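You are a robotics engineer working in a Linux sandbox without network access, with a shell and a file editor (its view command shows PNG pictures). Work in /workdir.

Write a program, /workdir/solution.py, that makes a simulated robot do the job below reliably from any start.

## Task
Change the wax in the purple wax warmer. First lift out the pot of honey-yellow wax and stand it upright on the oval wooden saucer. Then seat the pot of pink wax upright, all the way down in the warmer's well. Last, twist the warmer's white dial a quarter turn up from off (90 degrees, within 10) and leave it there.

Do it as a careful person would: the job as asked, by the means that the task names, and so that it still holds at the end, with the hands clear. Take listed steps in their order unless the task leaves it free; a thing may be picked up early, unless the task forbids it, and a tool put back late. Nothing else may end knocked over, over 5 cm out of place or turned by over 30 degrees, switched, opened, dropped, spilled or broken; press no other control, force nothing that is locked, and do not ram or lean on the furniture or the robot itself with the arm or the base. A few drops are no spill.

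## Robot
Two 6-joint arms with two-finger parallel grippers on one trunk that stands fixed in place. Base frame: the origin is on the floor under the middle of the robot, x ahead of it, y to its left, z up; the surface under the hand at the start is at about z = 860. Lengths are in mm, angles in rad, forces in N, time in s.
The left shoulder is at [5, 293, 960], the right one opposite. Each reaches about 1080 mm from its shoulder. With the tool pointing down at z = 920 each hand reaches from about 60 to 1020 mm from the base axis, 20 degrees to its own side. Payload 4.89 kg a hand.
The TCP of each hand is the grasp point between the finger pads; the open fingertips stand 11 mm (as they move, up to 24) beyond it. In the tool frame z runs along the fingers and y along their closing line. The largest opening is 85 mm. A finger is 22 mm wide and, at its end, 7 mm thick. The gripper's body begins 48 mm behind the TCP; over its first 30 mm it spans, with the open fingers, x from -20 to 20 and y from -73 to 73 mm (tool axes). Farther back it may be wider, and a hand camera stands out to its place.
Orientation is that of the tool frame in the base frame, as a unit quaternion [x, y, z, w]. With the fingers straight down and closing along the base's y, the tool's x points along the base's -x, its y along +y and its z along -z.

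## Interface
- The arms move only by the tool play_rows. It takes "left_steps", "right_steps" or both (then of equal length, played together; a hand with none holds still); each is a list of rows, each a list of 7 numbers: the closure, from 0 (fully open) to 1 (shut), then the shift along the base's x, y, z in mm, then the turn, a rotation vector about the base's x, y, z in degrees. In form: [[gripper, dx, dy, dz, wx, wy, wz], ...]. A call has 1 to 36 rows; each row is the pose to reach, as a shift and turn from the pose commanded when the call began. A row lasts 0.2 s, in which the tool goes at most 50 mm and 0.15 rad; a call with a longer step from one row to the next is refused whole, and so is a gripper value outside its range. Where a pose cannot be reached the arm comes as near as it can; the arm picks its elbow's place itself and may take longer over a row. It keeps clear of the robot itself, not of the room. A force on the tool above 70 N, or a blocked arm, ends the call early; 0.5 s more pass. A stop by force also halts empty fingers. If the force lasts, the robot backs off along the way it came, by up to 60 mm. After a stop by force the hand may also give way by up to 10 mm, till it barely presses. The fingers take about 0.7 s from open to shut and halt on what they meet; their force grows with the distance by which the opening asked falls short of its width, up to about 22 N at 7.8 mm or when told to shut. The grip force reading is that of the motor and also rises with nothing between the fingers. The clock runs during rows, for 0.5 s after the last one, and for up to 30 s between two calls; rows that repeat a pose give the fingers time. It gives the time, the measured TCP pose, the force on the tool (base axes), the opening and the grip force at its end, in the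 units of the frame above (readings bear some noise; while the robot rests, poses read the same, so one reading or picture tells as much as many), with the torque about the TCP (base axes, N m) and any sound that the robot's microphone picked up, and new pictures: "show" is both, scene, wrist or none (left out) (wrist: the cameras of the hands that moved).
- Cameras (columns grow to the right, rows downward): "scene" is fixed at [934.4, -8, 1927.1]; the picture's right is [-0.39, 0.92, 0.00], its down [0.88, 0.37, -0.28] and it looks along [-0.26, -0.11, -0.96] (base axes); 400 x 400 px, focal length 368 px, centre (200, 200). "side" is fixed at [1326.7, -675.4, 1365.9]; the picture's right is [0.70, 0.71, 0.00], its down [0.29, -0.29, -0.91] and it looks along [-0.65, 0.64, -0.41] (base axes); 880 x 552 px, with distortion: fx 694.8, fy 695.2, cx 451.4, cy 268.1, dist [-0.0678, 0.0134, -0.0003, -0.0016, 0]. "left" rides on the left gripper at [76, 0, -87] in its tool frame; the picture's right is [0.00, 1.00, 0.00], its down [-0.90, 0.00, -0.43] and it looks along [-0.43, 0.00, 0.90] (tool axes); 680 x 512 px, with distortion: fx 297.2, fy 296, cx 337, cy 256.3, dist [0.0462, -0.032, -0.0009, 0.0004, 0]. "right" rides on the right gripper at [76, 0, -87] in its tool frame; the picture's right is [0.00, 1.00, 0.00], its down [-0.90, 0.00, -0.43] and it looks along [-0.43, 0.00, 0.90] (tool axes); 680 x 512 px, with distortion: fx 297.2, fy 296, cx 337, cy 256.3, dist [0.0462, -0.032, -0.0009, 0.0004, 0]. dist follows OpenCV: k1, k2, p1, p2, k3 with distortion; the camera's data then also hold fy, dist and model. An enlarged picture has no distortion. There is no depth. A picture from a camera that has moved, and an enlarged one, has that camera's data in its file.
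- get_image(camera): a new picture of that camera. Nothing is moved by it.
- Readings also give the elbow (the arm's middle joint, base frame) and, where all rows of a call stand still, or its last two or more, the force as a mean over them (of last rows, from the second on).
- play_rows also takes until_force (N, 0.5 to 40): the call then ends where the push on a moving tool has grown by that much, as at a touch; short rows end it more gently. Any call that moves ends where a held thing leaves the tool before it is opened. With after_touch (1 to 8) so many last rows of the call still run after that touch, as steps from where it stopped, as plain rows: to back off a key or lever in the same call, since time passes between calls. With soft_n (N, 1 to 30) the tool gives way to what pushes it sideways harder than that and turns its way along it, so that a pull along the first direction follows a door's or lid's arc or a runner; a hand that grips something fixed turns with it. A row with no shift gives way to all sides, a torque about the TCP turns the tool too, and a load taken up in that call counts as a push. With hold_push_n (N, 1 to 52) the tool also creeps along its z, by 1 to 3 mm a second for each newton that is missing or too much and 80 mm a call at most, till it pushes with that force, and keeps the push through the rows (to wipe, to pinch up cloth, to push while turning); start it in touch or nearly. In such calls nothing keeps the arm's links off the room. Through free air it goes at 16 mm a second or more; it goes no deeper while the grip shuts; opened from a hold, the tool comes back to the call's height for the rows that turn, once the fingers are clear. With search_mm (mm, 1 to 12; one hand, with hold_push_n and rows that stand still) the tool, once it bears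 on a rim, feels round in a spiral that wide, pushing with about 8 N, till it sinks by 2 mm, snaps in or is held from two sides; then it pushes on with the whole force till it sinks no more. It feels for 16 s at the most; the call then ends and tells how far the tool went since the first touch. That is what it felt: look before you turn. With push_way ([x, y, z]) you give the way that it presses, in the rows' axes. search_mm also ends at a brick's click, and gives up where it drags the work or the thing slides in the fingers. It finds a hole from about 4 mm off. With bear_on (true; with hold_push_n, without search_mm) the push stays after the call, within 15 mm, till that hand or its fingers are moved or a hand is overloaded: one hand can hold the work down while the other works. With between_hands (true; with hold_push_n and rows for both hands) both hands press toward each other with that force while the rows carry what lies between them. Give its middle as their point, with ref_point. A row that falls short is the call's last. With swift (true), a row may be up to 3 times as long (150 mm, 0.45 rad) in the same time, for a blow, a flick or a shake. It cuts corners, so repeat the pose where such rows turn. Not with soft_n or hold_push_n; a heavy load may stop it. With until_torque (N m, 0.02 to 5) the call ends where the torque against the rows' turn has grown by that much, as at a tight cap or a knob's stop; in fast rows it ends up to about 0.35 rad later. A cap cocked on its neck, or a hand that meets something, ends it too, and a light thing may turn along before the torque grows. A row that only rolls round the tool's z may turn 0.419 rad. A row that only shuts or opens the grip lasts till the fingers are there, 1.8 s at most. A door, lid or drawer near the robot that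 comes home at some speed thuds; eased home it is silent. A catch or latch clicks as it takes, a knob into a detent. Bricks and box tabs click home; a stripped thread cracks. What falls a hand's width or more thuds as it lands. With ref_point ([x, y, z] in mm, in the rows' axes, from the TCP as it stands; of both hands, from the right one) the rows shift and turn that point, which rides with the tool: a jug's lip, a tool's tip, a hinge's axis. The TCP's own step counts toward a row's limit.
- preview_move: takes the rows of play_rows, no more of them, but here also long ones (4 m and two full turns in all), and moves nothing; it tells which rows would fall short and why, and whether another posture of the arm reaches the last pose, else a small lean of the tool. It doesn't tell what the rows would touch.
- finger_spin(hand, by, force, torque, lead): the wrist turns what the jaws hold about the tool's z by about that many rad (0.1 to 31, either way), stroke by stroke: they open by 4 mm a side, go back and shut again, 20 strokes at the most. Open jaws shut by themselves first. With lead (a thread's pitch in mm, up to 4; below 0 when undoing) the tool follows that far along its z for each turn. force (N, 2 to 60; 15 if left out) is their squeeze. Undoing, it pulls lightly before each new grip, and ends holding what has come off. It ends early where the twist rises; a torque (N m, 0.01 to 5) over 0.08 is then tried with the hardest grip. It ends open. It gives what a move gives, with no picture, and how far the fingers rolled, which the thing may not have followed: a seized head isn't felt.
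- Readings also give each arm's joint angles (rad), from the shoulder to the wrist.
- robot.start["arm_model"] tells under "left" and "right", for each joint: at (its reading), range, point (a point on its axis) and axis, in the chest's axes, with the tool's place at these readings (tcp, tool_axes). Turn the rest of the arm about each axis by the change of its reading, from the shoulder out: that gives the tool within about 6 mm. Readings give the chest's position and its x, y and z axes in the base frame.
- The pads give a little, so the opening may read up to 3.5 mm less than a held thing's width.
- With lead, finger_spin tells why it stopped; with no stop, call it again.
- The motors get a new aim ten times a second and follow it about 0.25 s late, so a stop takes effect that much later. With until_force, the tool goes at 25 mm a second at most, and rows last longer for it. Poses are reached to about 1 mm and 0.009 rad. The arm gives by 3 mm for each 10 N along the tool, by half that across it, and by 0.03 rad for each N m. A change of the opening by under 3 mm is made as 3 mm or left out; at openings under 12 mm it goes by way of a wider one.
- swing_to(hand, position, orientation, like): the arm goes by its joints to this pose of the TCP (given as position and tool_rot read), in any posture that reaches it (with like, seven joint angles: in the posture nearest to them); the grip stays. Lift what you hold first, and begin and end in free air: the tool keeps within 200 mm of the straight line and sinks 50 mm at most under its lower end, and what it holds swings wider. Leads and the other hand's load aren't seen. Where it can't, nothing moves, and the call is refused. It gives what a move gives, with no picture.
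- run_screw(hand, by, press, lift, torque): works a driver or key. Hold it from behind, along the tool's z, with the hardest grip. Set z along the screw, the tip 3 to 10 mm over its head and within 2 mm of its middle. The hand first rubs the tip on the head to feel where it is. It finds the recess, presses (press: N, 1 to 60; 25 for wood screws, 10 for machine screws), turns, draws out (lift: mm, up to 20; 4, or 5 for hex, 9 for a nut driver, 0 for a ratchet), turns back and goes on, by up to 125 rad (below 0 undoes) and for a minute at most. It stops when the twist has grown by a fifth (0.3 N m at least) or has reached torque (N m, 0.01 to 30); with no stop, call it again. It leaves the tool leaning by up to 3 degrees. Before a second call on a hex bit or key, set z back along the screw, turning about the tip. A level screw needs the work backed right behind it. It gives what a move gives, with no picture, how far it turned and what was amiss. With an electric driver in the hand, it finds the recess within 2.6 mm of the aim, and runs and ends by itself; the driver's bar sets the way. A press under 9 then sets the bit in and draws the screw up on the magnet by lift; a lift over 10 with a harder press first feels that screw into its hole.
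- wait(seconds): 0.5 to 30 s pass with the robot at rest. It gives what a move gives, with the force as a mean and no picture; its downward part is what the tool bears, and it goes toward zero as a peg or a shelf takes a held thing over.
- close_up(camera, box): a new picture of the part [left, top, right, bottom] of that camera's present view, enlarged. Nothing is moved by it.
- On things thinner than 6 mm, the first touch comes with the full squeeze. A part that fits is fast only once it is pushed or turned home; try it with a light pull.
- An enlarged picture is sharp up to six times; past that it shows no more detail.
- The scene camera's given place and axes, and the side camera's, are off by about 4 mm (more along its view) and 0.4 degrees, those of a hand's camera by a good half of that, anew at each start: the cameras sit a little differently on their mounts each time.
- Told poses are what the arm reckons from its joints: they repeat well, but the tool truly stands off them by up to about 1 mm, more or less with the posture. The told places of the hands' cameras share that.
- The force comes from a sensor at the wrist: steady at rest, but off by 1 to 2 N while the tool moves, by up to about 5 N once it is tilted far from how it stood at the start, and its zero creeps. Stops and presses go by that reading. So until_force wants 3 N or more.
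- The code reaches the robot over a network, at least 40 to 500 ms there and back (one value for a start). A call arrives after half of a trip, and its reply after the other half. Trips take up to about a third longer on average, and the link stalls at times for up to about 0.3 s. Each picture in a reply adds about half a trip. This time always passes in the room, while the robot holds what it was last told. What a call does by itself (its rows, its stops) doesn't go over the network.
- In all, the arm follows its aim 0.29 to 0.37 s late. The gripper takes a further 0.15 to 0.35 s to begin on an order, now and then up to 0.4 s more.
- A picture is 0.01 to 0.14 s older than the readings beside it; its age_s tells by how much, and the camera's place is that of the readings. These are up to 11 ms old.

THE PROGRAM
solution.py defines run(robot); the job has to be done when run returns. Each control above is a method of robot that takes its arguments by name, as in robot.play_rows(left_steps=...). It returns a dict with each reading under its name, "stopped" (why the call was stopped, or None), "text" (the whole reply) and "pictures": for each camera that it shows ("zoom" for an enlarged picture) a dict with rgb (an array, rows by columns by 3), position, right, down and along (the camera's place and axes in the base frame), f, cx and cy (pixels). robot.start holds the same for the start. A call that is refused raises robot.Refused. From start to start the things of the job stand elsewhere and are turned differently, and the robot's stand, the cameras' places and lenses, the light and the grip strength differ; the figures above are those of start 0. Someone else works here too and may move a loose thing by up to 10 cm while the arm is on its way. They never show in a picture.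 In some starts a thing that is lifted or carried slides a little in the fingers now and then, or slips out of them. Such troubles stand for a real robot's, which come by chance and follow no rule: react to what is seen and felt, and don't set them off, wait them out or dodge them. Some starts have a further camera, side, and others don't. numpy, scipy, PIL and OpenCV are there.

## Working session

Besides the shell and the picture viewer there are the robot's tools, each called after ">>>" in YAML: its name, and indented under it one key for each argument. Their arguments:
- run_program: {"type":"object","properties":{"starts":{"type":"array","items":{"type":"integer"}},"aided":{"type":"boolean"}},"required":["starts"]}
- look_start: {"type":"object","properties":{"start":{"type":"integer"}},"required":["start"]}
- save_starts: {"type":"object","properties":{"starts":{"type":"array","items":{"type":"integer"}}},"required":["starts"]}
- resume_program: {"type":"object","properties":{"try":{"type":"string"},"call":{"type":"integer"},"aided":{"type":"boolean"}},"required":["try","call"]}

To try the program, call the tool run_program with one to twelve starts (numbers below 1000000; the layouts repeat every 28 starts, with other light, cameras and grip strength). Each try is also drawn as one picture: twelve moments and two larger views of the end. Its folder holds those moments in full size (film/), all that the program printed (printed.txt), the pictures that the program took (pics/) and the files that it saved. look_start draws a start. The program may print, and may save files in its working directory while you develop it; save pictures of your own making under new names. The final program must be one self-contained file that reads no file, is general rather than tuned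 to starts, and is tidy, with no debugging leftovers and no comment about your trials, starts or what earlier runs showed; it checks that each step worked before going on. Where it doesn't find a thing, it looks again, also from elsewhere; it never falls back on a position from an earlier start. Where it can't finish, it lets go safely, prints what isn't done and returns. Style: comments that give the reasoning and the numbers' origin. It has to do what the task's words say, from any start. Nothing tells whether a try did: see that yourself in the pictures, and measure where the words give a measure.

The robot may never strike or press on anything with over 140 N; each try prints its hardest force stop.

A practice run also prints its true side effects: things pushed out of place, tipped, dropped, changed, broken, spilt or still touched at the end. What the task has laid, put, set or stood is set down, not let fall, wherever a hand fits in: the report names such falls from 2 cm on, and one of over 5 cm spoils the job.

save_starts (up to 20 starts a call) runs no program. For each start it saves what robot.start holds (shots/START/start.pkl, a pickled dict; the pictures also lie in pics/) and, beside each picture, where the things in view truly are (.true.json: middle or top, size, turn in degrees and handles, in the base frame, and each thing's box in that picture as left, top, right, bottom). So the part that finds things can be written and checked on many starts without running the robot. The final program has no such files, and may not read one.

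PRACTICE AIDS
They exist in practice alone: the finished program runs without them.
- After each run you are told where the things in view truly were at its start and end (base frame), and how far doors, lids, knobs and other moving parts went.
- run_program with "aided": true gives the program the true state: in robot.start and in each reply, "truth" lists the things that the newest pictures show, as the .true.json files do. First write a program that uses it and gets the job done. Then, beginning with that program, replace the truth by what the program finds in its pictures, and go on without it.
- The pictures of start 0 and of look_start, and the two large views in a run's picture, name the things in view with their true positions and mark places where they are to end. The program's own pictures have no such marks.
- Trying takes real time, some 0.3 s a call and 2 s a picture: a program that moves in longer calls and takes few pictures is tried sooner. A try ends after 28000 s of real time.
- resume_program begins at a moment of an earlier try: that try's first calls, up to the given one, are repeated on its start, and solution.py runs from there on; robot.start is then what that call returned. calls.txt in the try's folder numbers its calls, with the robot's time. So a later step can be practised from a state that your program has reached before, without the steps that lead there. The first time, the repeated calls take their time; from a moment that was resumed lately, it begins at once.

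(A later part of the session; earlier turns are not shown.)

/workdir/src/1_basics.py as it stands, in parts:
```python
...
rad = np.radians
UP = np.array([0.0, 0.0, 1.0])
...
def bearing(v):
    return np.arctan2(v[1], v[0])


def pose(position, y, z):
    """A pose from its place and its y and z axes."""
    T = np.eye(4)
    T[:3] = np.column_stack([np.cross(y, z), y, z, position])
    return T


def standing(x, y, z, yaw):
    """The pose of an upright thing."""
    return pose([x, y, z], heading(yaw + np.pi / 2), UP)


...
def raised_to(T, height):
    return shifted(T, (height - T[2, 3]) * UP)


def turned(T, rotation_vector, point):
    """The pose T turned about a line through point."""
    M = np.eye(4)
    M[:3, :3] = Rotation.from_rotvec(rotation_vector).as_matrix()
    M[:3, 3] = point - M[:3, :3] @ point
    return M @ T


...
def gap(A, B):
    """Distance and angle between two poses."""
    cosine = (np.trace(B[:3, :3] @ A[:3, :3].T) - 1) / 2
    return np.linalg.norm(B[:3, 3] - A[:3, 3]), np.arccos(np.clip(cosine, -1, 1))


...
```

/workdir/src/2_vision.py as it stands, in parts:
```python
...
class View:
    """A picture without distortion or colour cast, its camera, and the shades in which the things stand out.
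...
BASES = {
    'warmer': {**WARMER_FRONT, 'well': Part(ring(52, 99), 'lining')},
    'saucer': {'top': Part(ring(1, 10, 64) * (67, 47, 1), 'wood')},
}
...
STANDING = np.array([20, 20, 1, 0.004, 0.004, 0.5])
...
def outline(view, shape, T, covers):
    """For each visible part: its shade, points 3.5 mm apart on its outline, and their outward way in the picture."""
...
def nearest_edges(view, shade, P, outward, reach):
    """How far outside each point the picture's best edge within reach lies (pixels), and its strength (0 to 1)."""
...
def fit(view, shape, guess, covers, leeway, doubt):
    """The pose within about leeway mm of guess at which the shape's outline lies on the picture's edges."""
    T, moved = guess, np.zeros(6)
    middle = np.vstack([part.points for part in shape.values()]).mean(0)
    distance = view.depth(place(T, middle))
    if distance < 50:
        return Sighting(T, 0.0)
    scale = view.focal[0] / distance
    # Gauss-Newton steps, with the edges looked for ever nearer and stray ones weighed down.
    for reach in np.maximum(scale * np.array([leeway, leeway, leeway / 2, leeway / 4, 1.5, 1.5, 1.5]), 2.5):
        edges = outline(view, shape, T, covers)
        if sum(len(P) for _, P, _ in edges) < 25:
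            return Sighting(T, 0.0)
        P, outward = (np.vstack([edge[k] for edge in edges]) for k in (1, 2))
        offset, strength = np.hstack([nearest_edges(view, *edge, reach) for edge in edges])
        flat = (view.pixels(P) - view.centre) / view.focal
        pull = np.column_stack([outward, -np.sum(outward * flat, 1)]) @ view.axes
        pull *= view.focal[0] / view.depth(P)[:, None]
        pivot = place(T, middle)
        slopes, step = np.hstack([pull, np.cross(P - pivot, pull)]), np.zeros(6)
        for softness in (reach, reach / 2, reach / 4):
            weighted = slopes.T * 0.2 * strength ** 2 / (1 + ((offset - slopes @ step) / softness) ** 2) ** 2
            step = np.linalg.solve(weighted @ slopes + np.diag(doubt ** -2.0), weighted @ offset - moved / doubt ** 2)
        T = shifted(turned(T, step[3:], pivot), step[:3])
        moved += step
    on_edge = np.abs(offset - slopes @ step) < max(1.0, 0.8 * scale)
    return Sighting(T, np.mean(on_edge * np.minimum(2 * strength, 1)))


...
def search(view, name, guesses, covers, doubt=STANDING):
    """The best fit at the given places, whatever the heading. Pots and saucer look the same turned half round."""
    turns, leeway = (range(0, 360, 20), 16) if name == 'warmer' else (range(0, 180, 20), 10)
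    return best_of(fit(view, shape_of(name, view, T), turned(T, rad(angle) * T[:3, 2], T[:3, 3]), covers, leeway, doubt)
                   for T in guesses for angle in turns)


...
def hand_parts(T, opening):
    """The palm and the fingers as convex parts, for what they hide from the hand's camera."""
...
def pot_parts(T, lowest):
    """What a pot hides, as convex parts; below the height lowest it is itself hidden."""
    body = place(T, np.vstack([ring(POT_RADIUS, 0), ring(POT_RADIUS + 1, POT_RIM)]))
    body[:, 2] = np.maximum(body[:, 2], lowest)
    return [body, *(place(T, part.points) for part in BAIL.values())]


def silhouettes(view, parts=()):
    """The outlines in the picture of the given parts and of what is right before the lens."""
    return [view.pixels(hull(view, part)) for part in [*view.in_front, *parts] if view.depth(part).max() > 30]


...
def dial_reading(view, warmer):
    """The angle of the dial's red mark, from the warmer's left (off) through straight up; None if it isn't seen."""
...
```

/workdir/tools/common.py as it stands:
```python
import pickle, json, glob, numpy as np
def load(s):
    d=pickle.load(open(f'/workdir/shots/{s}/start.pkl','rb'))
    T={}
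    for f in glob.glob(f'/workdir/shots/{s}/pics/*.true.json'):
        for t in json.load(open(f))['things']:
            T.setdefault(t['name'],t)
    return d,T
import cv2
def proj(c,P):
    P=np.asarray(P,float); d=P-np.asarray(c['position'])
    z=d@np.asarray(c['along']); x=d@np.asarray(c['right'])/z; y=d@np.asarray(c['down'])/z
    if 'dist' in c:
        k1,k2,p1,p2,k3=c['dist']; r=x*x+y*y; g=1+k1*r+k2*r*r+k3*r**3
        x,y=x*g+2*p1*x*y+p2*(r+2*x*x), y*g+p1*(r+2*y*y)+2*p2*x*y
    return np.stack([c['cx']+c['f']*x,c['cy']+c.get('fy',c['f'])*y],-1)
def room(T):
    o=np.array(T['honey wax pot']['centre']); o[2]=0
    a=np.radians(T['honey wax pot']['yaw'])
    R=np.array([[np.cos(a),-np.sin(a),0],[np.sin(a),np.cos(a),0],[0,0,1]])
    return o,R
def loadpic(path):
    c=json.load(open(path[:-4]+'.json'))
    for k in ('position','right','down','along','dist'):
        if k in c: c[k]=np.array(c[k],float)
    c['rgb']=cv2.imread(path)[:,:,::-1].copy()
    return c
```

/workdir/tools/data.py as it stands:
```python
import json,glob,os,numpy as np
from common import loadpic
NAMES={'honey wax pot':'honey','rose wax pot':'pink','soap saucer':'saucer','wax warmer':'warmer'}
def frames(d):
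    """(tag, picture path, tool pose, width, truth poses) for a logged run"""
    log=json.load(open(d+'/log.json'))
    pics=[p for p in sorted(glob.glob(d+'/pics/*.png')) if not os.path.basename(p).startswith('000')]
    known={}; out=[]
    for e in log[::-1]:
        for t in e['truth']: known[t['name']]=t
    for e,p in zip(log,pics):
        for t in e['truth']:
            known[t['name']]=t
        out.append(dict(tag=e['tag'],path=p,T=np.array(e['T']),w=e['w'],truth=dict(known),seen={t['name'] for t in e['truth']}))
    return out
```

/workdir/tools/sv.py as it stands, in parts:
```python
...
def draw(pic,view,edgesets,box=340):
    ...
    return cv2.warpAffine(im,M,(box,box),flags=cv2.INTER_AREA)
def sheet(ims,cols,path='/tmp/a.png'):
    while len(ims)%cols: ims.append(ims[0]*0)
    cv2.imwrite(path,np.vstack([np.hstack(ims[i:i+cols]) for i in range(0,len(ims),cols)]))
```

```bash
cd /workdir; awk '/DROP/{f=1} f' runs/011_start72/log.txt | head -50 | cut -c1-170; echo ======; awk '/CHECK_SEATED pink/{f=1} f' runs/011_start74/log.txt | head -20 | cut -c1-170; echo =====; grep -n -B25 -m1 "no longer" runs/011_start77/log.txt | cut -c1-170
```

```text
   DROP honey 80.30993978723285 [ 959.8 -147.4  988. ] y135 t0.0
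   TRUTH drop honey wax pot [970.0, -128.0, 1014.0] yaw -41.0 tilt 1 [958.0, 1069.0]
   TRUTH drop rose wax pot [762.0, -440.0, 915.0] yaw -145.0 tilt 0 [860.0, 969.0]
 !! carry Setback('the pot of honey wax slipped out of the fingers')
LET_GO
RELEASE
   t25.6 n2 [ 940.8 -163.9 1112.7] err 0.2 0.003 w16.8 F[0.1, -0.1, -3.1] 
   t28.8 n12 [ 885.3 -243.9 1205.2] err 0.8 0.000 w16.8 F[0.1, -0.1, -3.3] 
FIND honey
  view #2
  search    honey n2 s0.47 [ 962.2 -130.3  964.7] y142 t0.0 (0.3s)
  spot honey s0.47 [ 962.2 -130.3  964.7] y142 t0.0 (0.6s)
  search    honey n2 s0.93 [ 970.9 -126.4  955.3] y139 t0.9 (0.3s)
  see honey False [ 938.7 -165.1  860. ] y135 t0.0 (1.0s)
  search    honey n1 s0.61 [ 969.  -127.3  965. ] y140 t0.0 (0.1s)
  spot honey s0.61 [ 969.  -127.3  965. ] y140 t0.0 (0.3s)
  search    honey n1 s0.89 [ 967.  -127.1  964.9] y139 t0.0 (0.1s)
  zoom_in honey True [ 967.  -127.1  965. ] y139 t0.0 (0.1s)
FIND saucer
  view #3
  search    saucer n1 s0.12 [ 859.4 -107.2  860. ] y120 t0.0 (0.1s)
  spot saucer s0.12 [ 859.4 -107.2  860. ] y120 t0.0 (0.1s)
  see saucer False [ 607.6 -227.9  860. ] y144 t0.0 (0.1s)
  spot saucer s0.91 [ 607.6 -228.2  860. ] y145 t0.0 (0.0s)
REACH_FOR honey saucer
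  plan_grasp [35. 48.] (1, 27) (0.3s)
  plan_travel n32 m68 (0.0s)
   t38.7 n29 [ 886.8 -178.  1159.8] err 0.6 0.006 w16.8 F[0.2, -0.8, -3.6] 
  view #4
  search    honey n1 s0.48 [ 969.  -129.3  964.5] y134 t0.0 (0.1s)
  spot honey s0.55 [ 968.6 -133.   964.9] y139 t0.0 (0.4s)
  search    honey n2 s0.89 [ 969.8 -124.   958.1] y141 t0.9 (0.2s)
  see honey False [ 967.  -127.1  965. ] y139 t0.0 (0.6s)
FIND honey
  view #5
  search    honey n1 s0.49 [ 969.  -129.3  964.5] y134 t0.0 (0.1s)
  spot honey s0.57 [ 968.7 -133.   964.9] y139 t0.0 (0.4s)
  search    honey n2 s0.89 [ 969.8 -124.   958.1] y141 t0.9 (0.2s)
  see honey False [ 967.  -127.1  965. ] y139 t0.0 (0.6s)
  search    honey n1 s0.59 [ 968.7 -126.5  965. ] y141 t0.0 (0.1s)
  spot honey s0.65 [ 967.4 -125.4  965. ] y142 t0.0 (0.3s)
  plan_grasp [35. 48.] (1, 27) (0.3s)
  plan_travel n6 m68 (0.0s)
   t42.9 n3 [ 886.9 -179.  1160. ] err 0.5 0.006 w16.8 F[0.0, -0.4, -3.7] 
  view #6
  search    honey n1 s0.51 [ 969.2 -129.2  964.7] y134 t0.0 (0.1s)
  spot honey s0.56 [ 968.2 -132.8  964.9] y138 t0.0 (0.4s)
  search    honey n2 s0.91 [ 969.6 -123.8  958.1] y141 t1.1 (0.3s)
  see honey False [ 967.  -127.1  965. ] y139 t0.0 (0.7s)
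FIND honey
======
CHECK_SEATED pink warmer
  view #18
  spot pink s0.77 [ 996.2 -146.5  893.6] y-96 t0.4 (0.2s)
  search    pink n2 s0.79 [ 996.4 -146.   892.2] y-96 t0.8 (0.3s)
  see pink True [ 996.2 -146.5  894. ] y-96 t0.0 (0.5s)
TURN_DIAL
 !! turn_dial Trouble('there is no room to turn the dial')
LET_GO
RELEASE
   t157.9 n12 [ 860.1 -254.8 1224.3] err 1.0 0.003 w16.8 F[0.2, -0.4, -0.7] 
=====
50-   t26.8 n10 [ 744.4 -488.9  975.7] err 9.8 0.003 w5.7 F[-1.3, 1.5, -2.7] stopped in row 9 (right hand): the force on the tool changed by as much as was asked; the com
51-  lower 1.8 (0.0s)
52-RELEASE
53-   t28.4 n2 [ 743.9 -488.3  975.8] err 0.8 0.000 w16.8 F[-1.3, 1.4, 0.0] 
54-   t31.5 n12 [ 696.1 -574.  1066.4] err 0.8 0.001 w16.8 F[-1.1, 1.8, -0.3] 
55-CHECK_SEATED honey saucer
56-  view #3
57-  spot honey s0.87 [ 745.5 -488.7  868.6] y136 t0.1 (0.0s)
58-  see honey True [ 745.5 -488.7  869. ] y136 t0.0 (0.0s)
59-REACH_FOR pink warmer
60-  plan_grasp [48. 27.] (1, 27) (0.3s)
61-  plan_travel n18 m30 (0.0s)
62-   t35.8 n15 [ 754.7 -282.5 1091.7] err 1.0 0.003 w16.8 F[-1.3, 1.4, 0.0] 
63-  view #4
64-  spot pink s0.82 [ 804.6 -262.   860. ] y32 t0.0 (0.2s)
65-  see pink True [ 804.6 -262.   860. ] y32 t0.0 (0.2s)
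66-  search    saucer n1 s0.34 [ 734.8 -471.8  860. ] y156 t0.0 (0.0s)
67-  spot saucer s0.34 [ 734.8 -471.8  860. ] y156 t0.0 (0.1s)
68-  spot honey s0.84 [ 746.  -485.1  868.9] y136 t0.0 (0.1s)
69-TAKE pink
70-   t38.6 n6 [ 770.8 -278.9 1008.3] err 0.5 0.005 w16.8 F[-1.0, 1.6, 0.7] 
71-  view #5
72-  search    pink n1 s0.88 [ 759.7 -304.9  860.4] y32 t0.0 (0.1s)
73-  spot pink s0.88 [ 759.7 -304.9  860.4] y32 t0.0 (0.4s)
74-  see pink True [ 759.7 -304.9  860. ] y32 t0.0 (0.4s)
75: !! take Setback('the pot of pink wax is no longer where it was')
```

```bash
cd /workdir; awk '/DROP/{f=1} f' runs/011_start75/log.txt | awk '/fallen_pot/{c++} c>=4' | head -90 | cut -c1-150
```

```text
  fallen_pot    honey s0.53 [ 877.6 -178.1  962.4] y-180 t14.8 (1.4s)
  see honey False [ 935.7 -282.7  860. ] y139 t0.0 (1.6s)
  search    honey n0 s0.00 None (0.0s)
  spot honey s0.21 [ 949.8 -253.4  860. ] y143 t0.0 (0.2s)
  search    honey n0 s0.00 None (0.0s)
  spot honey s0.25 [ 927.3 -263.3  860. ] y136 t0.0 (0.2s)
   t73.6 n8 [ 538.8 -361.4 1212.1] err 0.3 0.006 w16.8 F[-0.5, -0.1, 0.2] 
  fallen_pot    honey s0.97 [ 730.4 -402.5  908.3] y39 t89.1 (2.8s)
  search    honey n1 s0.96 [ 730.3 -401.9  912.7] y39 t89.3 (0.1s)
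  zoom_in honey True [ 730.3 -401.9  912.7] y39 t89.3 (0.1s)
FIND saucer
  view #6
  spot saucer s1.00 [ 421.6 -239.1  860.3] y-121 t0.0 (0.0s)
  see saucer True [ 421.6 -239.1  860. ] y-121 t0.0 (0.0s)
REACH_FOR honey saucer
  plan_grasp [36. 82.] (1, 27) (0.8s)
  plan_travel n18 m59 (0.0s)
   t83.5 n13 [ 797.7 -565.3 1021.9] err 0.1 0.007 w16.8 F[-1.2, 1.2, 0.0] 
  view #7
  search    honey n1 s0.24 [ 770.4 -459.8  860.2] y62 t0.0 (0.1s)
  spot honey s0.69 [ 727.9 -404.6  911.3] y39 t89.3 (0.4s)
  search    honey n2 s0.94 [ 730.  -399.6  907.6] y39 t88.7 (0.3s)
  see honey True [ 730.  -399.6  907.6] y39 t88.7 (0.7s)
  spot saucer s0.98 [ 421.9 -239.5  860. ] y-123 t0.0 (0.0s)
  spot pink s0.77 [ 703.8 -345.9  860. ] y18 t0.0 (0.1s)
TAKE honey
   t88.2 n6 [ 787.7 -530.4  944.1] err 0.6 0.006 w16.8 F[-0.3, 0.9, 0.1] 
  view #8
  spot honey s0.89 [ 729.5 -399.9  908. ] y39 t88.7 (0.0s)
  search    honey n2 s0.93 [ 729.2 -400.6  907.5] y-141 t88.4 (0.3s)
  see honey True [ 729.2 -400.6  907.5] y-141 t88.4 (0.3s)
 !! take Setback('the pot of honey wax is no longer where it was')
LET_GO
RELEASE
   t93.1 n13 [ 789.3 -612.4 1052.9] err 0.5 0.003 w16.8 F[-0.9, 1.0, -0.5] 
FIND honey
  view #9
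  spot honey s0.89 [ 729.6 -400.9  907.3] y-141 t88.4 (0.0s)
  search    honey n2 s0.91 [ 730.1 -399.2  907.2] y-141 t88.8 (0.3s)
  see honey True [ 730.1 -399.2  907.2] y-141 t88.8 (0.3s)
FIND saucer
  view #10
  spot saucer s0.90 [ 431.7 -240.5  860.1] y-106 t0.0 (0.0s)
  see saucer True [ 431.7 -240.5  860. ] y-106 t0.0 (0.0s)
REACH_FOR honey saucer
  plan_grasp [44. 82.] (1, 27) (0.9s)
  plan_travel n33 m58 (0.0s)
   t102.9 n29 [ 768.4 -575.   997.4] err 0.4 0.003 w16.8 F[-0.8, 0.4, -0.1] 
  view #11
  spot honey s0.91 [ 728.1 -401.8  906.9] y-141 t88.9 (0.0s)
  search    honey n2 s0.90 [ 728.  -401.1  906.1] y-141 t88.9 (0.3s)
  see honey True [ 728.  -401.1  906.1] y-141 t88.9 (0.3s)
  spot saucer s0.94 [ 421.7 -239.5  860. ] y-123 t0.0 (0.0s)
  spot pink s0.76 [ 703.8 -345.9  860. ] y18 t0.0 (0.1s)
TAKE honey
   t107.2 n5 [ 788.  -524.5  947. ] err 0.9 0.005 w16.8 F[-0.9, 0.6, 0.0] 
  view #12
  spot honey s0.86 [ 728.4 -401.5  906.9] y-141 t88.8 (0.0s)
  search    honey n2 s0.90 [ 728.7 -401.9  907. ] y-141 t88.6 (0.3s)
  see honey True [ 728.7 -401.9  907. ] y-141 t88.6 (0.3s)
   t110.2 n3 [ 789.9 -514.9  939.6] err 0.8 0.008 w16.8 F[-0.6, 0.3, 0.2] 
   t114.3 n14 [ 794.8 -483.7  907.3] err 0.8 0.004 w16.8 F[-0.6, 0.4, -0.1] 
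   t116.3 n2 [ 794.4 -483.4  907.8] err 0.7 0.003 w5.2 F[-1.5, 1.2, 1.3] 
   t119.3 n9 [ 794.5 -483.2  995.2] err 1.0 0.002 w5.6 F[-0.8, 0.7, -3.6] 
  view #13
  see_held True [ 811.8 -448.6  898.8] y-134 t21.7 depth 26.0 (1.9s)
   TRUTH held honey wax pot [803.0, -468.0, 950.0] yaw -133.0 tilt 22 [876.0, 1024.0]
   TRUTH held rose wax pot [703.0, -345.0, 915.0] yaw 19.0 tilt 0 [860.0, 969.0]
CARRY saucer
   t128.8 n24 [ 430.8 -240.8 1018.3] err 0.6 0.006 w5.6 F[-0.7, -0.1, -3.5] 
  view #14
  see_held True [ 431.2 -241.6  914.6] y-132 t0.0 depth 26.4 (0.1s)
   TRUTH held honey wax pot [432.0, -242.0, 970.0] yaw -131.0 tilt 1 [915.0, 1026.0]
   TRUTH held rose wax pot [703.0, -345.0, 915.0] yaw 19.0 tilt 0 [860.0, 969.0]
  search    saucer n0 s0.00 None (0.0s)
  spot saucer s0.04 [ 442.5 -221.6  860. ] y-106 t0.0 (0.0s)
  see saucer False [ 431.7 -240.5  860. ] y-106 t0.0 (0.0s)
  spot saucer s1.00 [ 422.5 -240.5  860. ] y-118 t0.0 (0.0s)
SEAT saucer
   t133.2 n4 [ 431.4 -239.4  993.2] err 0.6 0.002 w5.6 F[-0.7, 0.0, -2.6] 
   t136.1 n10 [ 431.8 -239.6  971.7] err 7.0 0.002 w5.6 F[-0.3, 0.4, -2.9] stopped in row 9 (right hand): the force on the tool changed by as much as 
  lower -1.0 (0.0s)
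RELEASE
   t138.3 n2 [ 431.8 -239.5  972.5] err 0.8 0.002 w16.8 F[-0.7, 0.9, 2.5] 
   t141.9 n12 [ 417.  -306.1 1092.6] err 1.1 0.000 w16.8 F[-0.5, 0.3, 0.3] 
CHECK_SEATED honey saucer
  view #15
  spot honey s0.86 [ 431.7 -240.5  868.3] y-131 t0.2 (0.1s)
  search    honey n2 s0.90 [ 431.5 -240.3  865.3] y-131 t0.6 (0.3s)
  see honey True [ 431.7 -240.5  869. ] y-131 t0.0 (0.4s)
```

```bash
cd /workdir; grep -n "warmer" runs/011_start74/log.txt | cut -c1-150; python - <<'P'
exec(open('/workdir/tools/sv.py').read())
ims=[]
for d,n,name in (('runs/011_start75',10,'saucer'),('runs/011_start75',14,'saucer'),('runs/011_start74',None,'warmer')):
    fr=json.load(open(d+'/frames.json')); ws=[p for p in sorted(glob.glob(d+'/pics/*_right.png')) if '/000_' not in p]
    if n is None:
        log=open(d+'/log.txt').read(); n=int(log[log.rindex('FIND warmer'):].split('view #')[1].split()[0])
    ims.append(cv2.imread(ws[n]))
cv2.imwrite('/tmp/a.png',cv2.resize(np.hstack(ims),None,fx=.75,fy=.75,interpolation=cv2.INTER_AREA))
P
```

```text
2:  search    warmer n1 s0.88 [1000. -145.  860.] y-45 t0.0 (0.2s)
3:  spot warmer s0.88 [1000. -145.  860.] y-45 t0.0 (0.2s)
4:  search    warmer n1 s0.85 [1000.1 -145.3  860.6] y-45 t0.1 (0.2s)
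5:  zoom_in warmer True [1000.1 -145.3  860. ] y-45 t0.0 (0.2s)
26:  spot warmer s0.91 [ 996.1 -147.8  859.8] y-45 t0.1 (0.0s)
27:  see warmer True [ 996.1 -147.8  860. ] y-45 t0.0 (0.0s)
56:REACH_FOR pink warmer
73:CARRY warmer
139:FIND warmer
141:  search    warmer n0 s0.00 None (0.0s)
142:  spot warmer s0.00 [ 996.1 -147.8  860. ] y-45 t0.0 (0.1s)
143:  see warmer False [ 996.1 -147.8  860. ] y-45 t0.0 (0.1s)
144:  spot warmer s0.94 [ 996.3 -147.7  859.9] y-46 t0.0 (0.0s)
145:REACH_FOR pink warmer
178:CARRY warmer
189:  search    warmer n1 s0.76 [ 996.5 -147.6  860.1] y17 t0.1 (0.4s)
190:  spot warmer s0.76 [ 996.5 -147.6  860.1] y17 t0.1 (0.7s)
191:  see warmer True [ 996.5 -147.6  860. ] y17 t0.0 (0.7s)
192:SEAT warmer
199:CHECK_SEATED pink warmer
```

View /tmp/a.png

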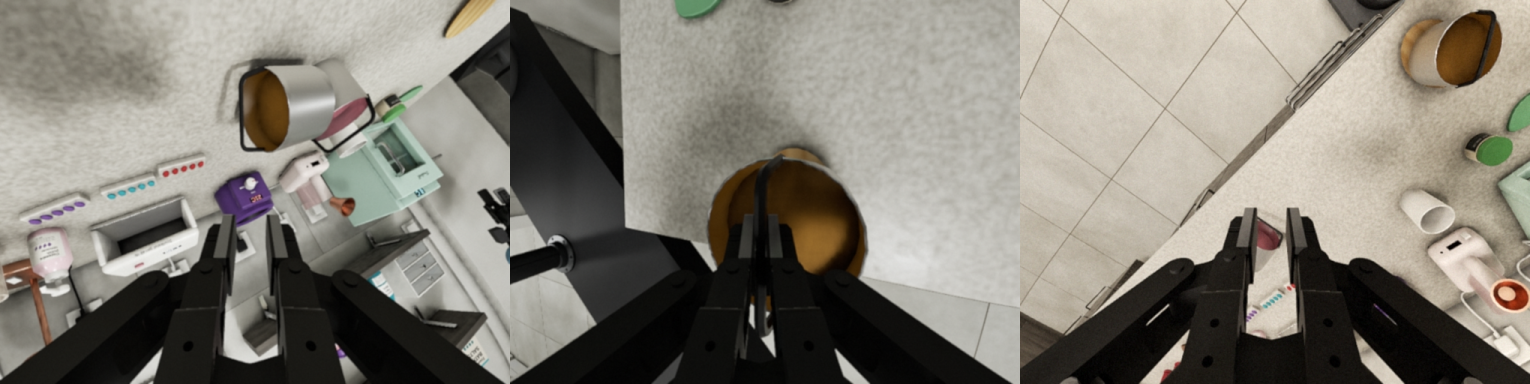

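```bash
cd /workdir; awk '/DROP/{f=1} f' runs/011_start77/log.txt | awk '/TAKE pink/{f=1} f' | head -36 | cut -c1-190; grep -h "zoom_in warmer" runs/00[6-9]*/log.txt runs/01*/log.txt | awk '{print $(NF-2)}' | sort | uniq -c; grep -h -A1 "^ANCHOR" runs/00[6-9]*/log.txt runs/01*/log.txt | grep spot | awk '{print $(NF-2)}' | sort | uniq -c
```

```text
TAKE pink
   t109.2 n5 [ 903.5 -434.2  937.8] err 0.9 0.004 w16.8 F[-0.5, 1.1, 0.2] 
  view #17
  spot pink s0.90 [ 985.  -304.1  906.8] y138 t88.7 (0.0s)
  search    pink n2 s0.91 [ 984.7 -303.8  907.1] y138 t88.9 (0.3s)
  see pink True [ 984.7 -303.8  907.1] y138 t88.9 (0.4s)
   t111.3 n4 [ 906.2 -422.8  929.9] err 0.5 0.002 w16.8 F[-0.8, 0.8, -0.2] 
   t114.8 n14 [ 915.8 -383.9  909.9] err 0.9 0.004 w16.8 F[-0.6, 0.6, 0.1] 
   t116.5 n2 [ 915.8 -384.1  909.6] err 0.4 0.010 w5.7 F[-0.8, 0.6, 0.0] 
   t119.0 n9 [ 915.4 -383.7 1006.9] err 0.5 0.007 w0.0 F[-0.4, 1.3, -0.3] stopped in row 9 (right hand): the held thing left the tool; the commanded pose is now the measured one
LET_GO
RELEASE
   t120.5 n2 [ 915.4 -383.6 1006.8] err 0.1 0.000 w16.8 F[-0.5, 1.1, -0.4] 
   t123.9 n13 [ 878.6 -470.8 1102.3] err 0.8 0.000 w16.8 F[-0.2, 0.8, -0.2] 
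FIND pink
  view #18
  search    pink n1 s0.92 [ 896.6 -368.8  860.1] y130 t0.0 (0.2s)
  spot pink s0.92 [ 896.6 -368.8  860.1] y130 t0.0 (0.5s)
  search    pink n2 s0.92 [ 894.9 -369.1  860.1] y130 t1.1 (0.3s)
  see pink True [ 896.6 -368.8  860. ] y130 t0.0 (0.8s)
FIND warmer
  view #19
  spot warmer s0.77 [ 996.9 -145.8  859.5] y-45 t0.0 (0.3s)
  see warmer True [ 996.9 -145.8  860. ] y-45 t0.0 (0.3s)
REACH_FOR pink warmer
  plan_grasp [48. 41.] (-1, 27) (0.4s)
  plan_travel n34 m19 (0.0s)
   t131.6 n25 [ 855.1 -438.3 1076.6] err 0.6 0.002 w16.8 F[-0.9, 1.7, -0.2] 
  view #20
  spot pink s0.89 [ 896.4 -368.3  859.4] y130 t0.0 (0.0s)
  search    pink n2 s0.87 [ 897.9 -368.4  857.7] y-51 t0.6 (0.4s)
  see pink True [ 896.4 -368.3  860. ] y130 t0.0 (0.4s)
  search    saucer n0 s0.00 None (0.0s)
  spot saucer s0.54 [ 742.3 -486.2  860. ] y109 t0.0 (0.1s)
  search    honey n1 s0.56 [ 747.1 -486.9  869. ] y137 t0.0 (0.1s)
  spot honey s0.57 [ 747.3 -487.3  869. ] y138 t0.0 (0.4s)
      1 y-1
      1 y-39
      2 y-44
     22 y-45
      2 y-46
      2 y-96
     27 y-45
      1 y0
```

```bash
cd /workdir; grep -n "zoom_in warmer" runs/00[6-9]*/log.txt runs/01*/log.txt | grep -E "y-(1|39|96) " | cut -c1-160; sed -n 1,200p tools/data.py | head -60; ls shots | wc -l
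```

```text
runs/008_start44/log.txt:3:  zoom_in warmer s0.57 [1035.4 -109.8  860.2] y-39 t0.1 (0.2s)
runs/008_start66/log.txt:3:  zoom_in warmer s0.81 [804.9 697.5 859.6] y-1 t0.1 (0.2s)
runs/010_start76/log.txt:3:  zoom_in warmer s0.60 [ 995.3 -152.8  860.2] y-96 t0.0 (0.2s)
runs/011_start76/log.txt:5:  zoom_in warmer True [ 995.3 -152.8  860. ] y-96 t0.0 (0.2s)
import json,glob,os,numpy as np
from common import loadpic
NAMES={'honey wax pot':'honey','rose wax pot':'pink','soap saucer':'saucer','wax warmer':'warmer'}
def frames(d):
    """(tag, picture path, tool pose, width, truth poses) for a logged run"""
    log=json.load(open(d+'/log.json'))
    pics=[p for p in sorted(glob.glob(d+'/pics/*.png')) if not os.path.basename(p).startswith('000')]
    known={}; out=[]
    for e in log[::-1]:
        for t in e['truth']: known[t['name']]=t
    for e,p in zip(log,pics):
        for t in e['truth']:
            known[t['name']]=t
        out.append(dict(tag=e['tag'],path=p,T=np.array(e['T']),w=e['w'],truth=dict(known),seen={t['name'] for t in e['truth']}))
    return out
40
```

```bash
cd /workdir; ls runs/011_start76/pics | head -12; sed -n 1,32p runs/011_start76/log.txt | cut -c1-150; python - <<'P'
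import cv2,glob,numpy as np
ims=[]
for d in ('runs/011_start76','runs/008_start44','runs/011_start74'):
    z=sorted(glob.glob(d+'/pics/*zoom*.png'))[0]; ims.append(cv2.resize(cv2.imread(z),(480,480)))
cv2.imwrite('/tmp/a.png',np.hstack(ims))
P
```

```text
000_left.json
000_left.png
000_right.json
000_right.png
000_scene.json
000_scene.png
000_side.json
000_side.png
001_scene.json
001_scene.png
002_zoom.json
002_zoom.png
SURVEY
  search    warmer n1 s0.88 [ 995.2 -154.3  860. ] y-46 t0.0 (0.2s)
  spot warmer s0.88 [ 995.2 -154.3  860. ] y-46 t0.0 (0.2s)
  search    warmer n1 s0.61 [ 995.3 -152.8  860.2] y-96 t0.0 (0.2s)
  zoom_in warmer True [ 995.3 -152.8  860. ] y-96 t0.0 (0.2s)
  search    saucer n1 s0.97 [ 748.8 -418.6  860.1] y-43 t0.0 (0.0s)
  spot saucer s0.97 [ 748.8 -418.6  860.1] y-43 t0.0 (0.1s)
  search    saucer n1 s0.75 [ 748.3 -419.7  860.2] y137 t0.1 (0.0s)
  zoom_in saucer True [ 748.3 -419.7  860. ] y137 t0.0 (0.0s)
  search    honey n1 s0.86 [ 995.4 -152.8  894. ] y136 t0.0 (0.1s)
  spot honey s0.86 [ 995.4 -152.8  894. ] y136 t0.0 (0.2s)
  search    honey n1 s0.85 [ 994.7 -153.6  894.1] y135 t0.0 (0.1s)
  zoom_in honey True [ 994.7 -153.6  894. ] y135 t0.0 (0.1s)
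  search    pink n1 s0.92 [ 818.9 -213.8  860. ] y179 t0.0 (0.1s)
  spot pink s0.92 [ 818.9 -213.8  860. ] y179 t0.0 (0.2s)
  search    pink n1 s0.86 [ 819.  -214.   860.1] y-1 t0.0 (0.1s)
  zoom_in pink True [ 819. -214.  860.] y-1 t0.0 (0.1s)
REACH_FOR honey saucer
  plan_grasp [35. 31.] (1, 27) (0.2s)
  plan_travel n25 m50 (0.0s)
   t8.8 n23 [ 900.7 -181.2 1086.7] err 0.5 0.005 w17.1 F[-0.8, -1.2, -1.8] 
  view #0
  spot honey s0.92 [1000.1 -149.7  894.1] y135 t0.0 (0.0s)
  see honey True [1000.1 -149.7  894. ] y135 t0.0 (0.0s)
ANCHOR
  search    warmer n1 s0.92 [ 999.9 -150.3  861.2] y-45 t0.1 (0.4s)
  spot warmer s0.92 [ 999.9 -150.3  861.2] y-45 t0.1 (0.8s)
  see warmer True [ 999.9 -150.3  860. ] y-45 t0.0 (0.8s)
  search    saucer n0 s0.00 None (0.0s)
  spot saucer s0.56 [ 754.  -416.2  860. ] y134 t0.0 (0.1s)
  spot pink s0.85 [ 823.7 -211.1  860. ] y-1 t0.0 (0.1s)
TAKE honey
```

View /tmp/a.png

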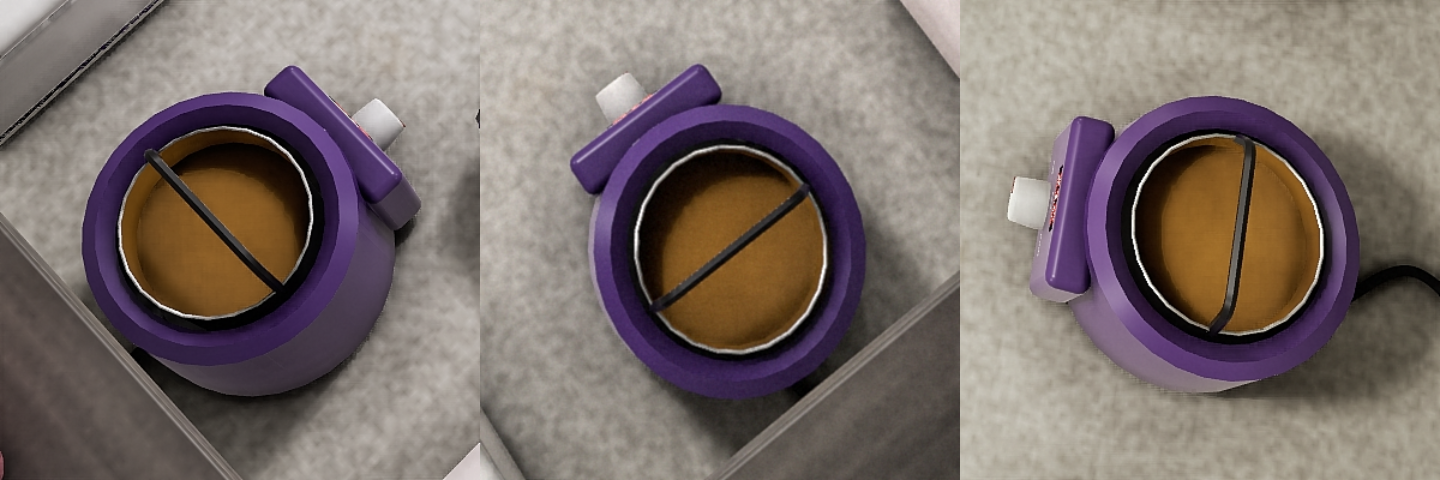

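```bash
cd /workdir; cat > /tmp/t5.py <<'P'
exec(open('/workdir/tools/sv.py').read())
ims=[]
for d,g in (('runs/011_start76',(995.2,-154.3,-46)),('runs/008_start44',(1035.4,-109.8,-45)),('runs/011_start74',(1000,-145,-45))):
    z=sorted(glob.glob(d+'/pics/*zoom*.png'))[0]; pic=loadpic(z); v=View(pic); print(pic['rgb'].shape, v.focal)
    G=standing(g[0],g[1],860,rad(g[2]))
    for lee in (16,6,3):
        r=fit(v,BASES['warmer'],G,[],lee,STANDING); print(d,lee,'%.2f'%r.score,r.pose[:3,3].round(1),np.degrees(bearing(r.pose[:3,0])).round(1))
        if lee!=3: ims.append(draw(None,v,[outline(v,BASES['warmer'],r.pose,[])],400))
    for sh,P,o in outline(v,BASES['warmer'],r.pose,[]):
        off,st=nearest_edges(v,sh,P,o,4); print('   ',sh,len(P),np.median(off).round(2),np.median(st).round(2),np.mean(np.abs(off)<1.6).round(2))
    s=v.shades['purple']; ims.append(cv2.cvtColor(cv2.resize(np.uint8(np.clip(s*100+60,0,255)),(400,400)),cv2.COLOR_GRAY2BGR))
sheet(ims,3)
P
python /tmp/t5.py
```

```text
(400, 400, 3) [1564.9 1564.9]
runs/011_start76 16 0.59 [ 994.6 -154.2  860.3] -45.1
runs/011_start76 6 0.58 [ 994.6 -154.2  860.3] -45.1
runs/011_start76 3 0.58 [ 994.6 -154.2  860.3] -45.1
    purple 131 1.04 1.0 0.59
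    purple 51 0.1 1.0 0.86
    white 34 -0.48 1.0 0.65
    lining 93 0.69 1.0 0.62
(400, 400, 3) [1416.9 1416.9]
runs/008_start44 16 0.54 [1035.2 -110.1  860.3] -43.9
runs/008_start44 6 0.56 [1035.4 -110.   860.2] -43.8
runs/008_start44 3 0.57 [1035.4 -110.   860.2] -43.8
    purple 128 0.46 1.0 0.78
    purple 51 0.23 1.0 0.57
    white 34 2.95 0.82 0.21
    lining 93 0.88 1.0 0.65
(400, 400, 3) [1487.1 1487.1]
runs/011_start74 16 0.86 [1000.1 -145.3  860.6] -45.2
runs/011_start74 6 0.86 [1000.1 -145.3  860.6] -45.2
runs/011_start74 3 0.86 [1000.1 -145.3  860.6] -45.2
    purple 141 0.31 1.0 0.91
    purple 51 0.35 0.75 0.8
    white 34 -0.3 0.92 0.97
    lining 93 0.81 1.0 0.94
```

View /tmp/a.png

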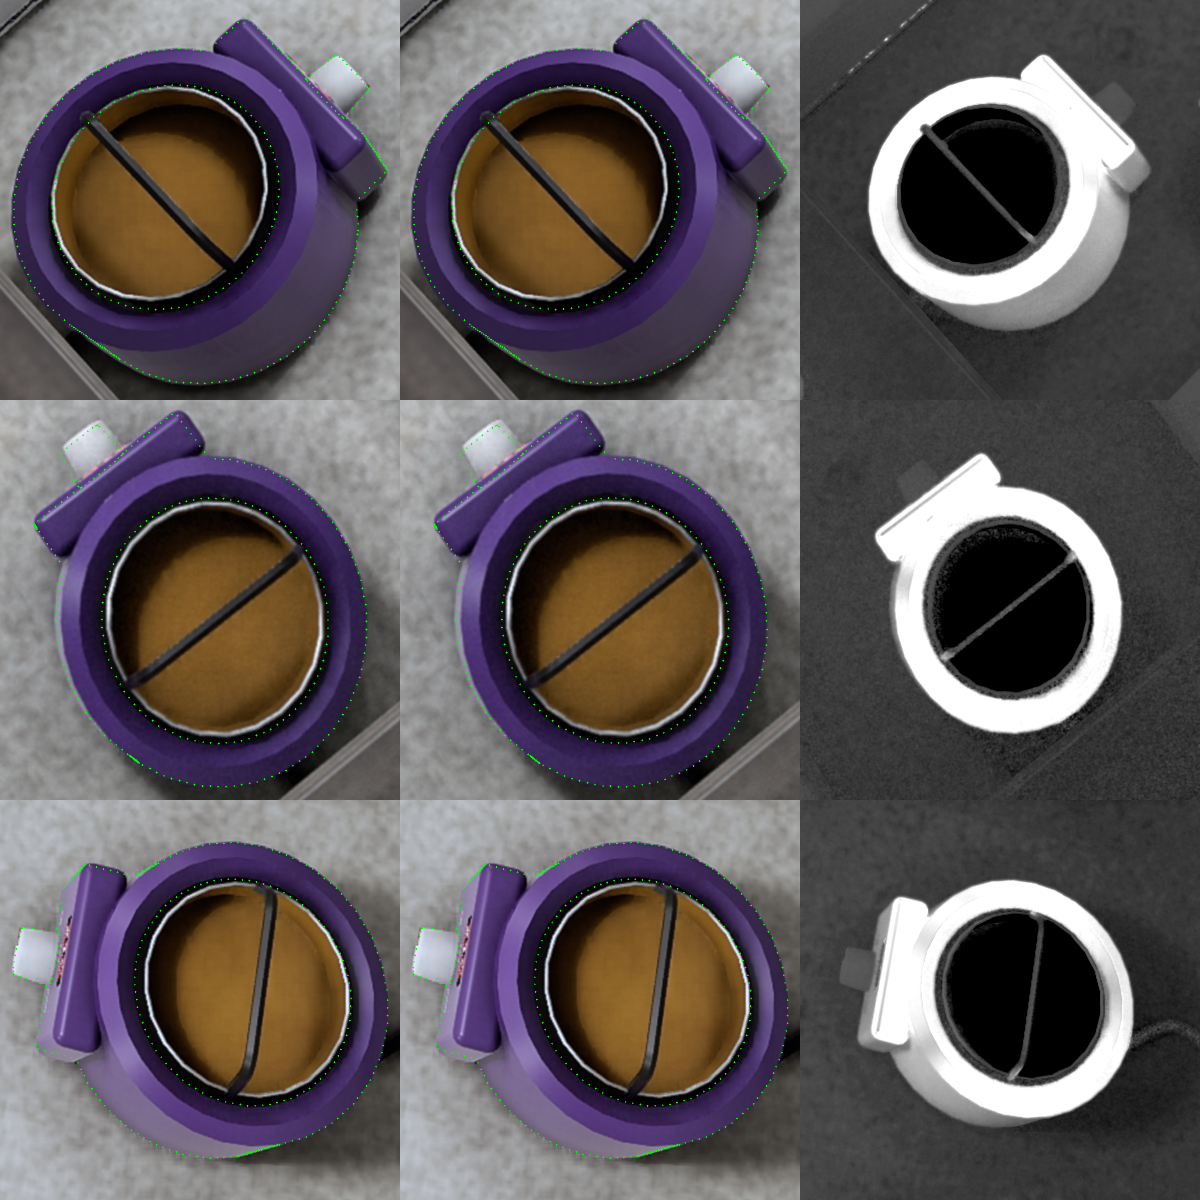

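```bash
cd /workdir; cat > /tmp/t6.py <<'P'
import sys
exec(open('/workdir/tools/sv.py').read())
src=open('/workdir/src/2_vision.py').read()
import re
res={}
dirs=sorted(glob.glob('runs/00[6-9]*')+glob.glob('runs/010*'))
for tol in ('0.8','(0.8 + distance / 2500)','(0.7 + distance / 1500)'):
    exec(src.replace('max(1.0, 0.8 * scale)','max(1.0, %s * scale)'%tol))
    rows=[];cross=[];own=[]
    for d in dirs:
        if not os.path.exists(d+'/log.txt'): continue
        log=open(d+'/log.txt').read()
        sp=re.findall(r'zoom_in (\w+) \S+ \[\s*(\S+)\s+(\S+)\s+(\S+)\s*\] y(\S+)',log)[:4]
        zs=sorted(glob.glob(d+'/pics/*zoom*.png'))[:4]
        yaw=rad(0 if float(sp[0][2])>300 else -45)
        for (name,x,y,z,yw),zp in zip(sp,zs):
            v=View(loadpic(zp)); G=standing(float(x),float(y),float(z),yaw if name=='warmer' else rad(float(yw)))
            if name=='warmer':
                rs=[fit(v,BASES['warmer'],turned(G,rad(a)*UP,G[:3,3]),[],16,STANDING) for a in range(0,360,20)]
                err=np.array([np.degrees(gap(r.pose,G)[1]) for r in rs]); sc=np.array([r.score for r in rs])
                rows.append((sc[err<4].max(),sc[err>15].max(),err[sc.argmax()]))
            else:
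                own.append(search(v,name,[G],[]).score)
                other='saucer' if name!='saucer' else 'honey'
                cross.append(search(v,other,[raised_to(G,860)],[]).score)
    rows=np.array(rows); print(tol,len(rows),'true min %.2f med %.2f'%(rows[:,0].min(),np.median(rows[:,0])),'wrong max %.2f'%rows[:,1].max(),'gap',np.sort(rows[:,0]-rows[:,1])[:4].round(2),'err',np.sort(rows[:,2])[-3:].round(1),'own',np.sort(own)[:3].round(2),'cross',np.sort(cross)[-3:].round(2))
P
python /tmp/t6.py
```

```text
0.8 22 true min 0.50 med 0.82 wrong max 0.71 gap [-0.02 -0.01  0.07  0.09] err [ 1.8  7.2 51.4] own [0.44 0.68 0.71] cross [0.37 0.38 0.4 ]
(0.8 + distance / 2500) 22 true min 0.60 med 0.90 wrong max 0.77 gap [0.05 0.09 0.12 0.12] err [1.  1.1 1.1] own [0.56 0.8  0.85] cross [0.46 0.46 0.49]
(0.7 + distance / 1500) 22 true min 0.67 med 0.94 wrong max 0.80 gap [0.01 0.12 0.13 0.13] err [1.1 1.1 7.2] own [0.64 0.85 0.9 ] cross [0.52 0.52 0.54]
```

```bash
cd /workdir; python - <<'P'
s=open('src/2_vision.py').read()
old="    on_edge = np.abs(offset - slopes @ step) < max(1.0, 0.8 * scale)\n"
new="    # A point is on an edge within a pixel, or within what the shapes and the camera's told place may be off.\n    on_edge = np.abs(offset - slopes @ step) < max(1.0, (0.8 + distance / 2500) * scale)\n"
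assert old in s; open('src/2_vision.py','w').write(s.replace(old,new))
P
cat > /tmp/t7.py <<'P'
exec(open('/workdir/tools/sv.py').read())
import re
ims=[]
for d in sorted(glob.glob('runs/00[6-9]*')+glob.glob('runs/010*')):
    if not os.path.exists(d+'/frames.json'): continue
    fr=json.load(open(d+'/frames.json')); log=open(d+'/log.txt').read()
    n=int(log[:log.index('ANCHOR')].split('view #')[-1].split()[0]); f=fr[n]
    ws=[p for p in sorted(glob.glob(d+'/pics/*_%s.png'%f['side'])) if '/000_' not in p]
    T=np.array(f['T']); v=View(loadpic(ws[n]),T[:3,:3]@f['mount'],hand_parts(T,f['w']))
    th={k:np.array(x) for k,x in fr[n+1]['things'].items()}; G=th['warmer']
    cov=silhouettes(v,pot_parts(th['honey'],860+105))
    rs=[fit(v,BASES['warmer'],turned(G,rad(a)*UP,G[:3,3]),cov,16,STANDING) for a in range(0,360,20)]
    err=np.array([np.degrees(gap(r.pose,G)[1]) for r in rs]); sc=np.array([r.score for r in rs])
    e=outline(v,BASES['warmer'],G,cov); a=dial_reading(v,G)
    print(d,'true %.2f wrong %.2f'%(sc[err<4].max(),sc[err>15].max()),[(s,len(P)) for s,P,_ in e],None if a is None else round(np.degrees(a)))
P
python /tmp/t7.py
```

```text
runs/007_start40 true 0.97 wrong 0.75 [('purple', 120), ('purple', 48), ('white', 33), ('lining', 41)] None
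runs/007_start41 true 0.93 wrong 0.71 [('purple', 121), ('purple', 49), ('white', 33), ('lining', 41)] None
runs/008_start42 true 0.96 wrong 0.71 [('purple', 121), ('purple', 48), ('white', 33), ('lining', 41)] None
runs/008_start43 true 0.41 wrong 0.45 [('purple', 84), ('purple', 29), ('white', 34), ('lining', 40)] None
runs/008_start44 true 0.96 wrong 0.71 [('purple', 120), ('purple', 49), ('white', 34), ('lining', 41)] None
runs/008_start45 true 0.96 wrong 0.71 [('purple', 124), ('purple', 48), ('white', 33), ('lining', 40)] 5
runs/008_start46 true 0.97 wrong 0.69 [('purple', 121), ('purple', 48), ('white', 33), ('lining', 41)] None
runs/008_start47 true 0.95 wrong 0.71 [('purple', 122), ('purple', 48), ('white', 33), ('lining', 40)] None
runs/008_start48 true 0.96 wrong 0.72 [('purple', 121), ('purple', 49), ('white', 33), ('lining', 40)] None
runs/008_start49 true 0.98 wrong 0.73 [('purple', 121), ('purple', 48), ('white', 33), ('lining', 41)] None
runs/008_start50 true 0.98 wrong 0.72 [('purple', 130), ('purple', 58), ('white', 34), ('lining', 40)] None
runs/008_start51 true 0.95 wrong 0.74 [('purple', 122), ('purple', 55), ('white', 34), ('lining', 41)] None
runs/008_start52 true 0.95 wrong 0.68 [('purple', 120), ('purple', 48), ('white', 34), ('lining', 41)] None
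runs/008_start66 true 0.96 wrong 0.72 [('purple', 129), ('purple', 57), ('white', 34), ('lining', 40)] None
runs/010_start71 true 0.97 wrong 0.72 [('purple', 110), ('purple', 48), ('white', 34), ('lining', 42)] 5
runs/010_start72 true 0.86 wrong 0.67 [('purple', 113), ('purple', 49), ('white', 34), ('lining', 41)] None
runs/010_start73 true 0.95 wrong 0.70 [('purple', 118), ('purple', 49), ('white', 34), ('lining', 40)] None
runs/010_start74 true 0.93 wrong 0.69 [('purple', 124), ('purple', 48), ('white', 33), ('lining', 41)] None
runs/010_start75 true 0.95 wrong 0.72 [('purple', 122), ('purple', 48), ('white', 33), ('lining', 41)] None
runs/010_start76 true 0.99 wrong 0.74 [('purple', 127), ('purple', 58), ('white', 34), ('lining', 41)] None
runs/010_start77 true 0.98 wrong 0.74 [('purple', 115), ('purple', 48), ('white', 33), ('lining', 41)] None
runs/010_start78 true 0.97 wrong 0.71 [('purple', 131), ('purple', 57), ('white', 34), ('lining', 40)] -10
```

```bash
cd /workdir; sed -n 1,40p runs/008_start43/log.txt | cut -c1-140; ls runs/008_start43/pics | grep png | head -14 | tr '\n' ' '
```

```text
SURVEY
  spot warmer s0.74 [1040.3 -186.2  860. ] y-47 t0.0 (0.2s)
  zoom_in warmer s0.49 [1039.7 -185.7  860.1] y-45 t0.0 (0.2s)
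  spot saucer s1.00 [ 538.  -282.4  860. ] y99 t0.0 (0.0s)
  zoom_in saucer s0.86 [ 537.6 -284.4  860. ] y103 t0.1 (0.0s)
  spot honey s0.98 [1050.8 -194.8  860. ] y136 t0.0 (0.1s)
  zoom_in honey s0.59 [1052.1 -196.9  860. ] y-45 t0.0 (0.1s)
  spot pink s0.92 [ 814.5 -534.2  860. ] y103 t0.0 (0.1s)
  zoom_in pink s0.68 [ 814.4 -534.9  860. ] y103 t0.1 (0.1s)
FIND warmer
  view #0
  spot warmer s0.20 [ 962.5 -190.6  860. ] y120 t0.0 (0.2s)
  view #1
  spot warmer s0.36 [ 949.3 -215.8  860. ] y-78 t0.0 (0.2s)
  spot warmer s0.74 [1040.3 -186.2  860. ] y-47 t0.0 (0.2s)
  zoom_in warmer s0.50 [1039.8 -185.9  860.1] y-45 t0.1 (0.2s)
FIND honey
  view #2
  spot honey s0.00 None (0.0s)
  view #3
  spot honey s0.00 None (0.0s)
  spot honey s0.87 [1040.6 -184.1  893.9] y136 t0.0 (0.2s)
  zoom_in honey s0.70 [1039.7 -184.1  894. ] y135 t0.0 (0.1s)
FIND pink
  view #4
  spot pink s0.00 None (0.1s)
  view #5
  spot pink s0.80 [ 806.2 -530.4  860. ] y104 t0.0 (0.1s)
REACH_FOR honey saucer
  plan_grasp [35. 44.] (-1, 27) (0.3s)
  plan_travel n24 m59 (0.0s)
   t14.1 n18 [ 990.4 -265.  1089.1] err 0.6 0.007 w16.7 F[-1.5, -2.5, -3.4] 
  view #6
  spot honey s0.92 [1031.5 -183.7  893.6] y135 t0.0 (0.0s)
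ANCHOR
  spot warmer s0.96 [1031.1 -184.1  860.2] y-45 t0.1 (0.0s)
  spot saucer s0.97 [ 529.2 -280.3  860.1] y102 t0.0 (0.0s)
  spot pink s0.41 [ 789.5 -530.2  860. ] y98 t0.0 (0.2s)
  zoom_in pink s0.21 [ 784.8 -533.   860. ] y-162 t0.0 (0.1s)
TAKE honey
000_left.png 000_right.png 000_scene.png 000_side.png 001_scene.png 002_zoom.png 003_zoom.png 004_zoom.png 005_zoom.png 006_left.png 007_right.png 008_scene.png 009_zoom.png 010_left.png 
```

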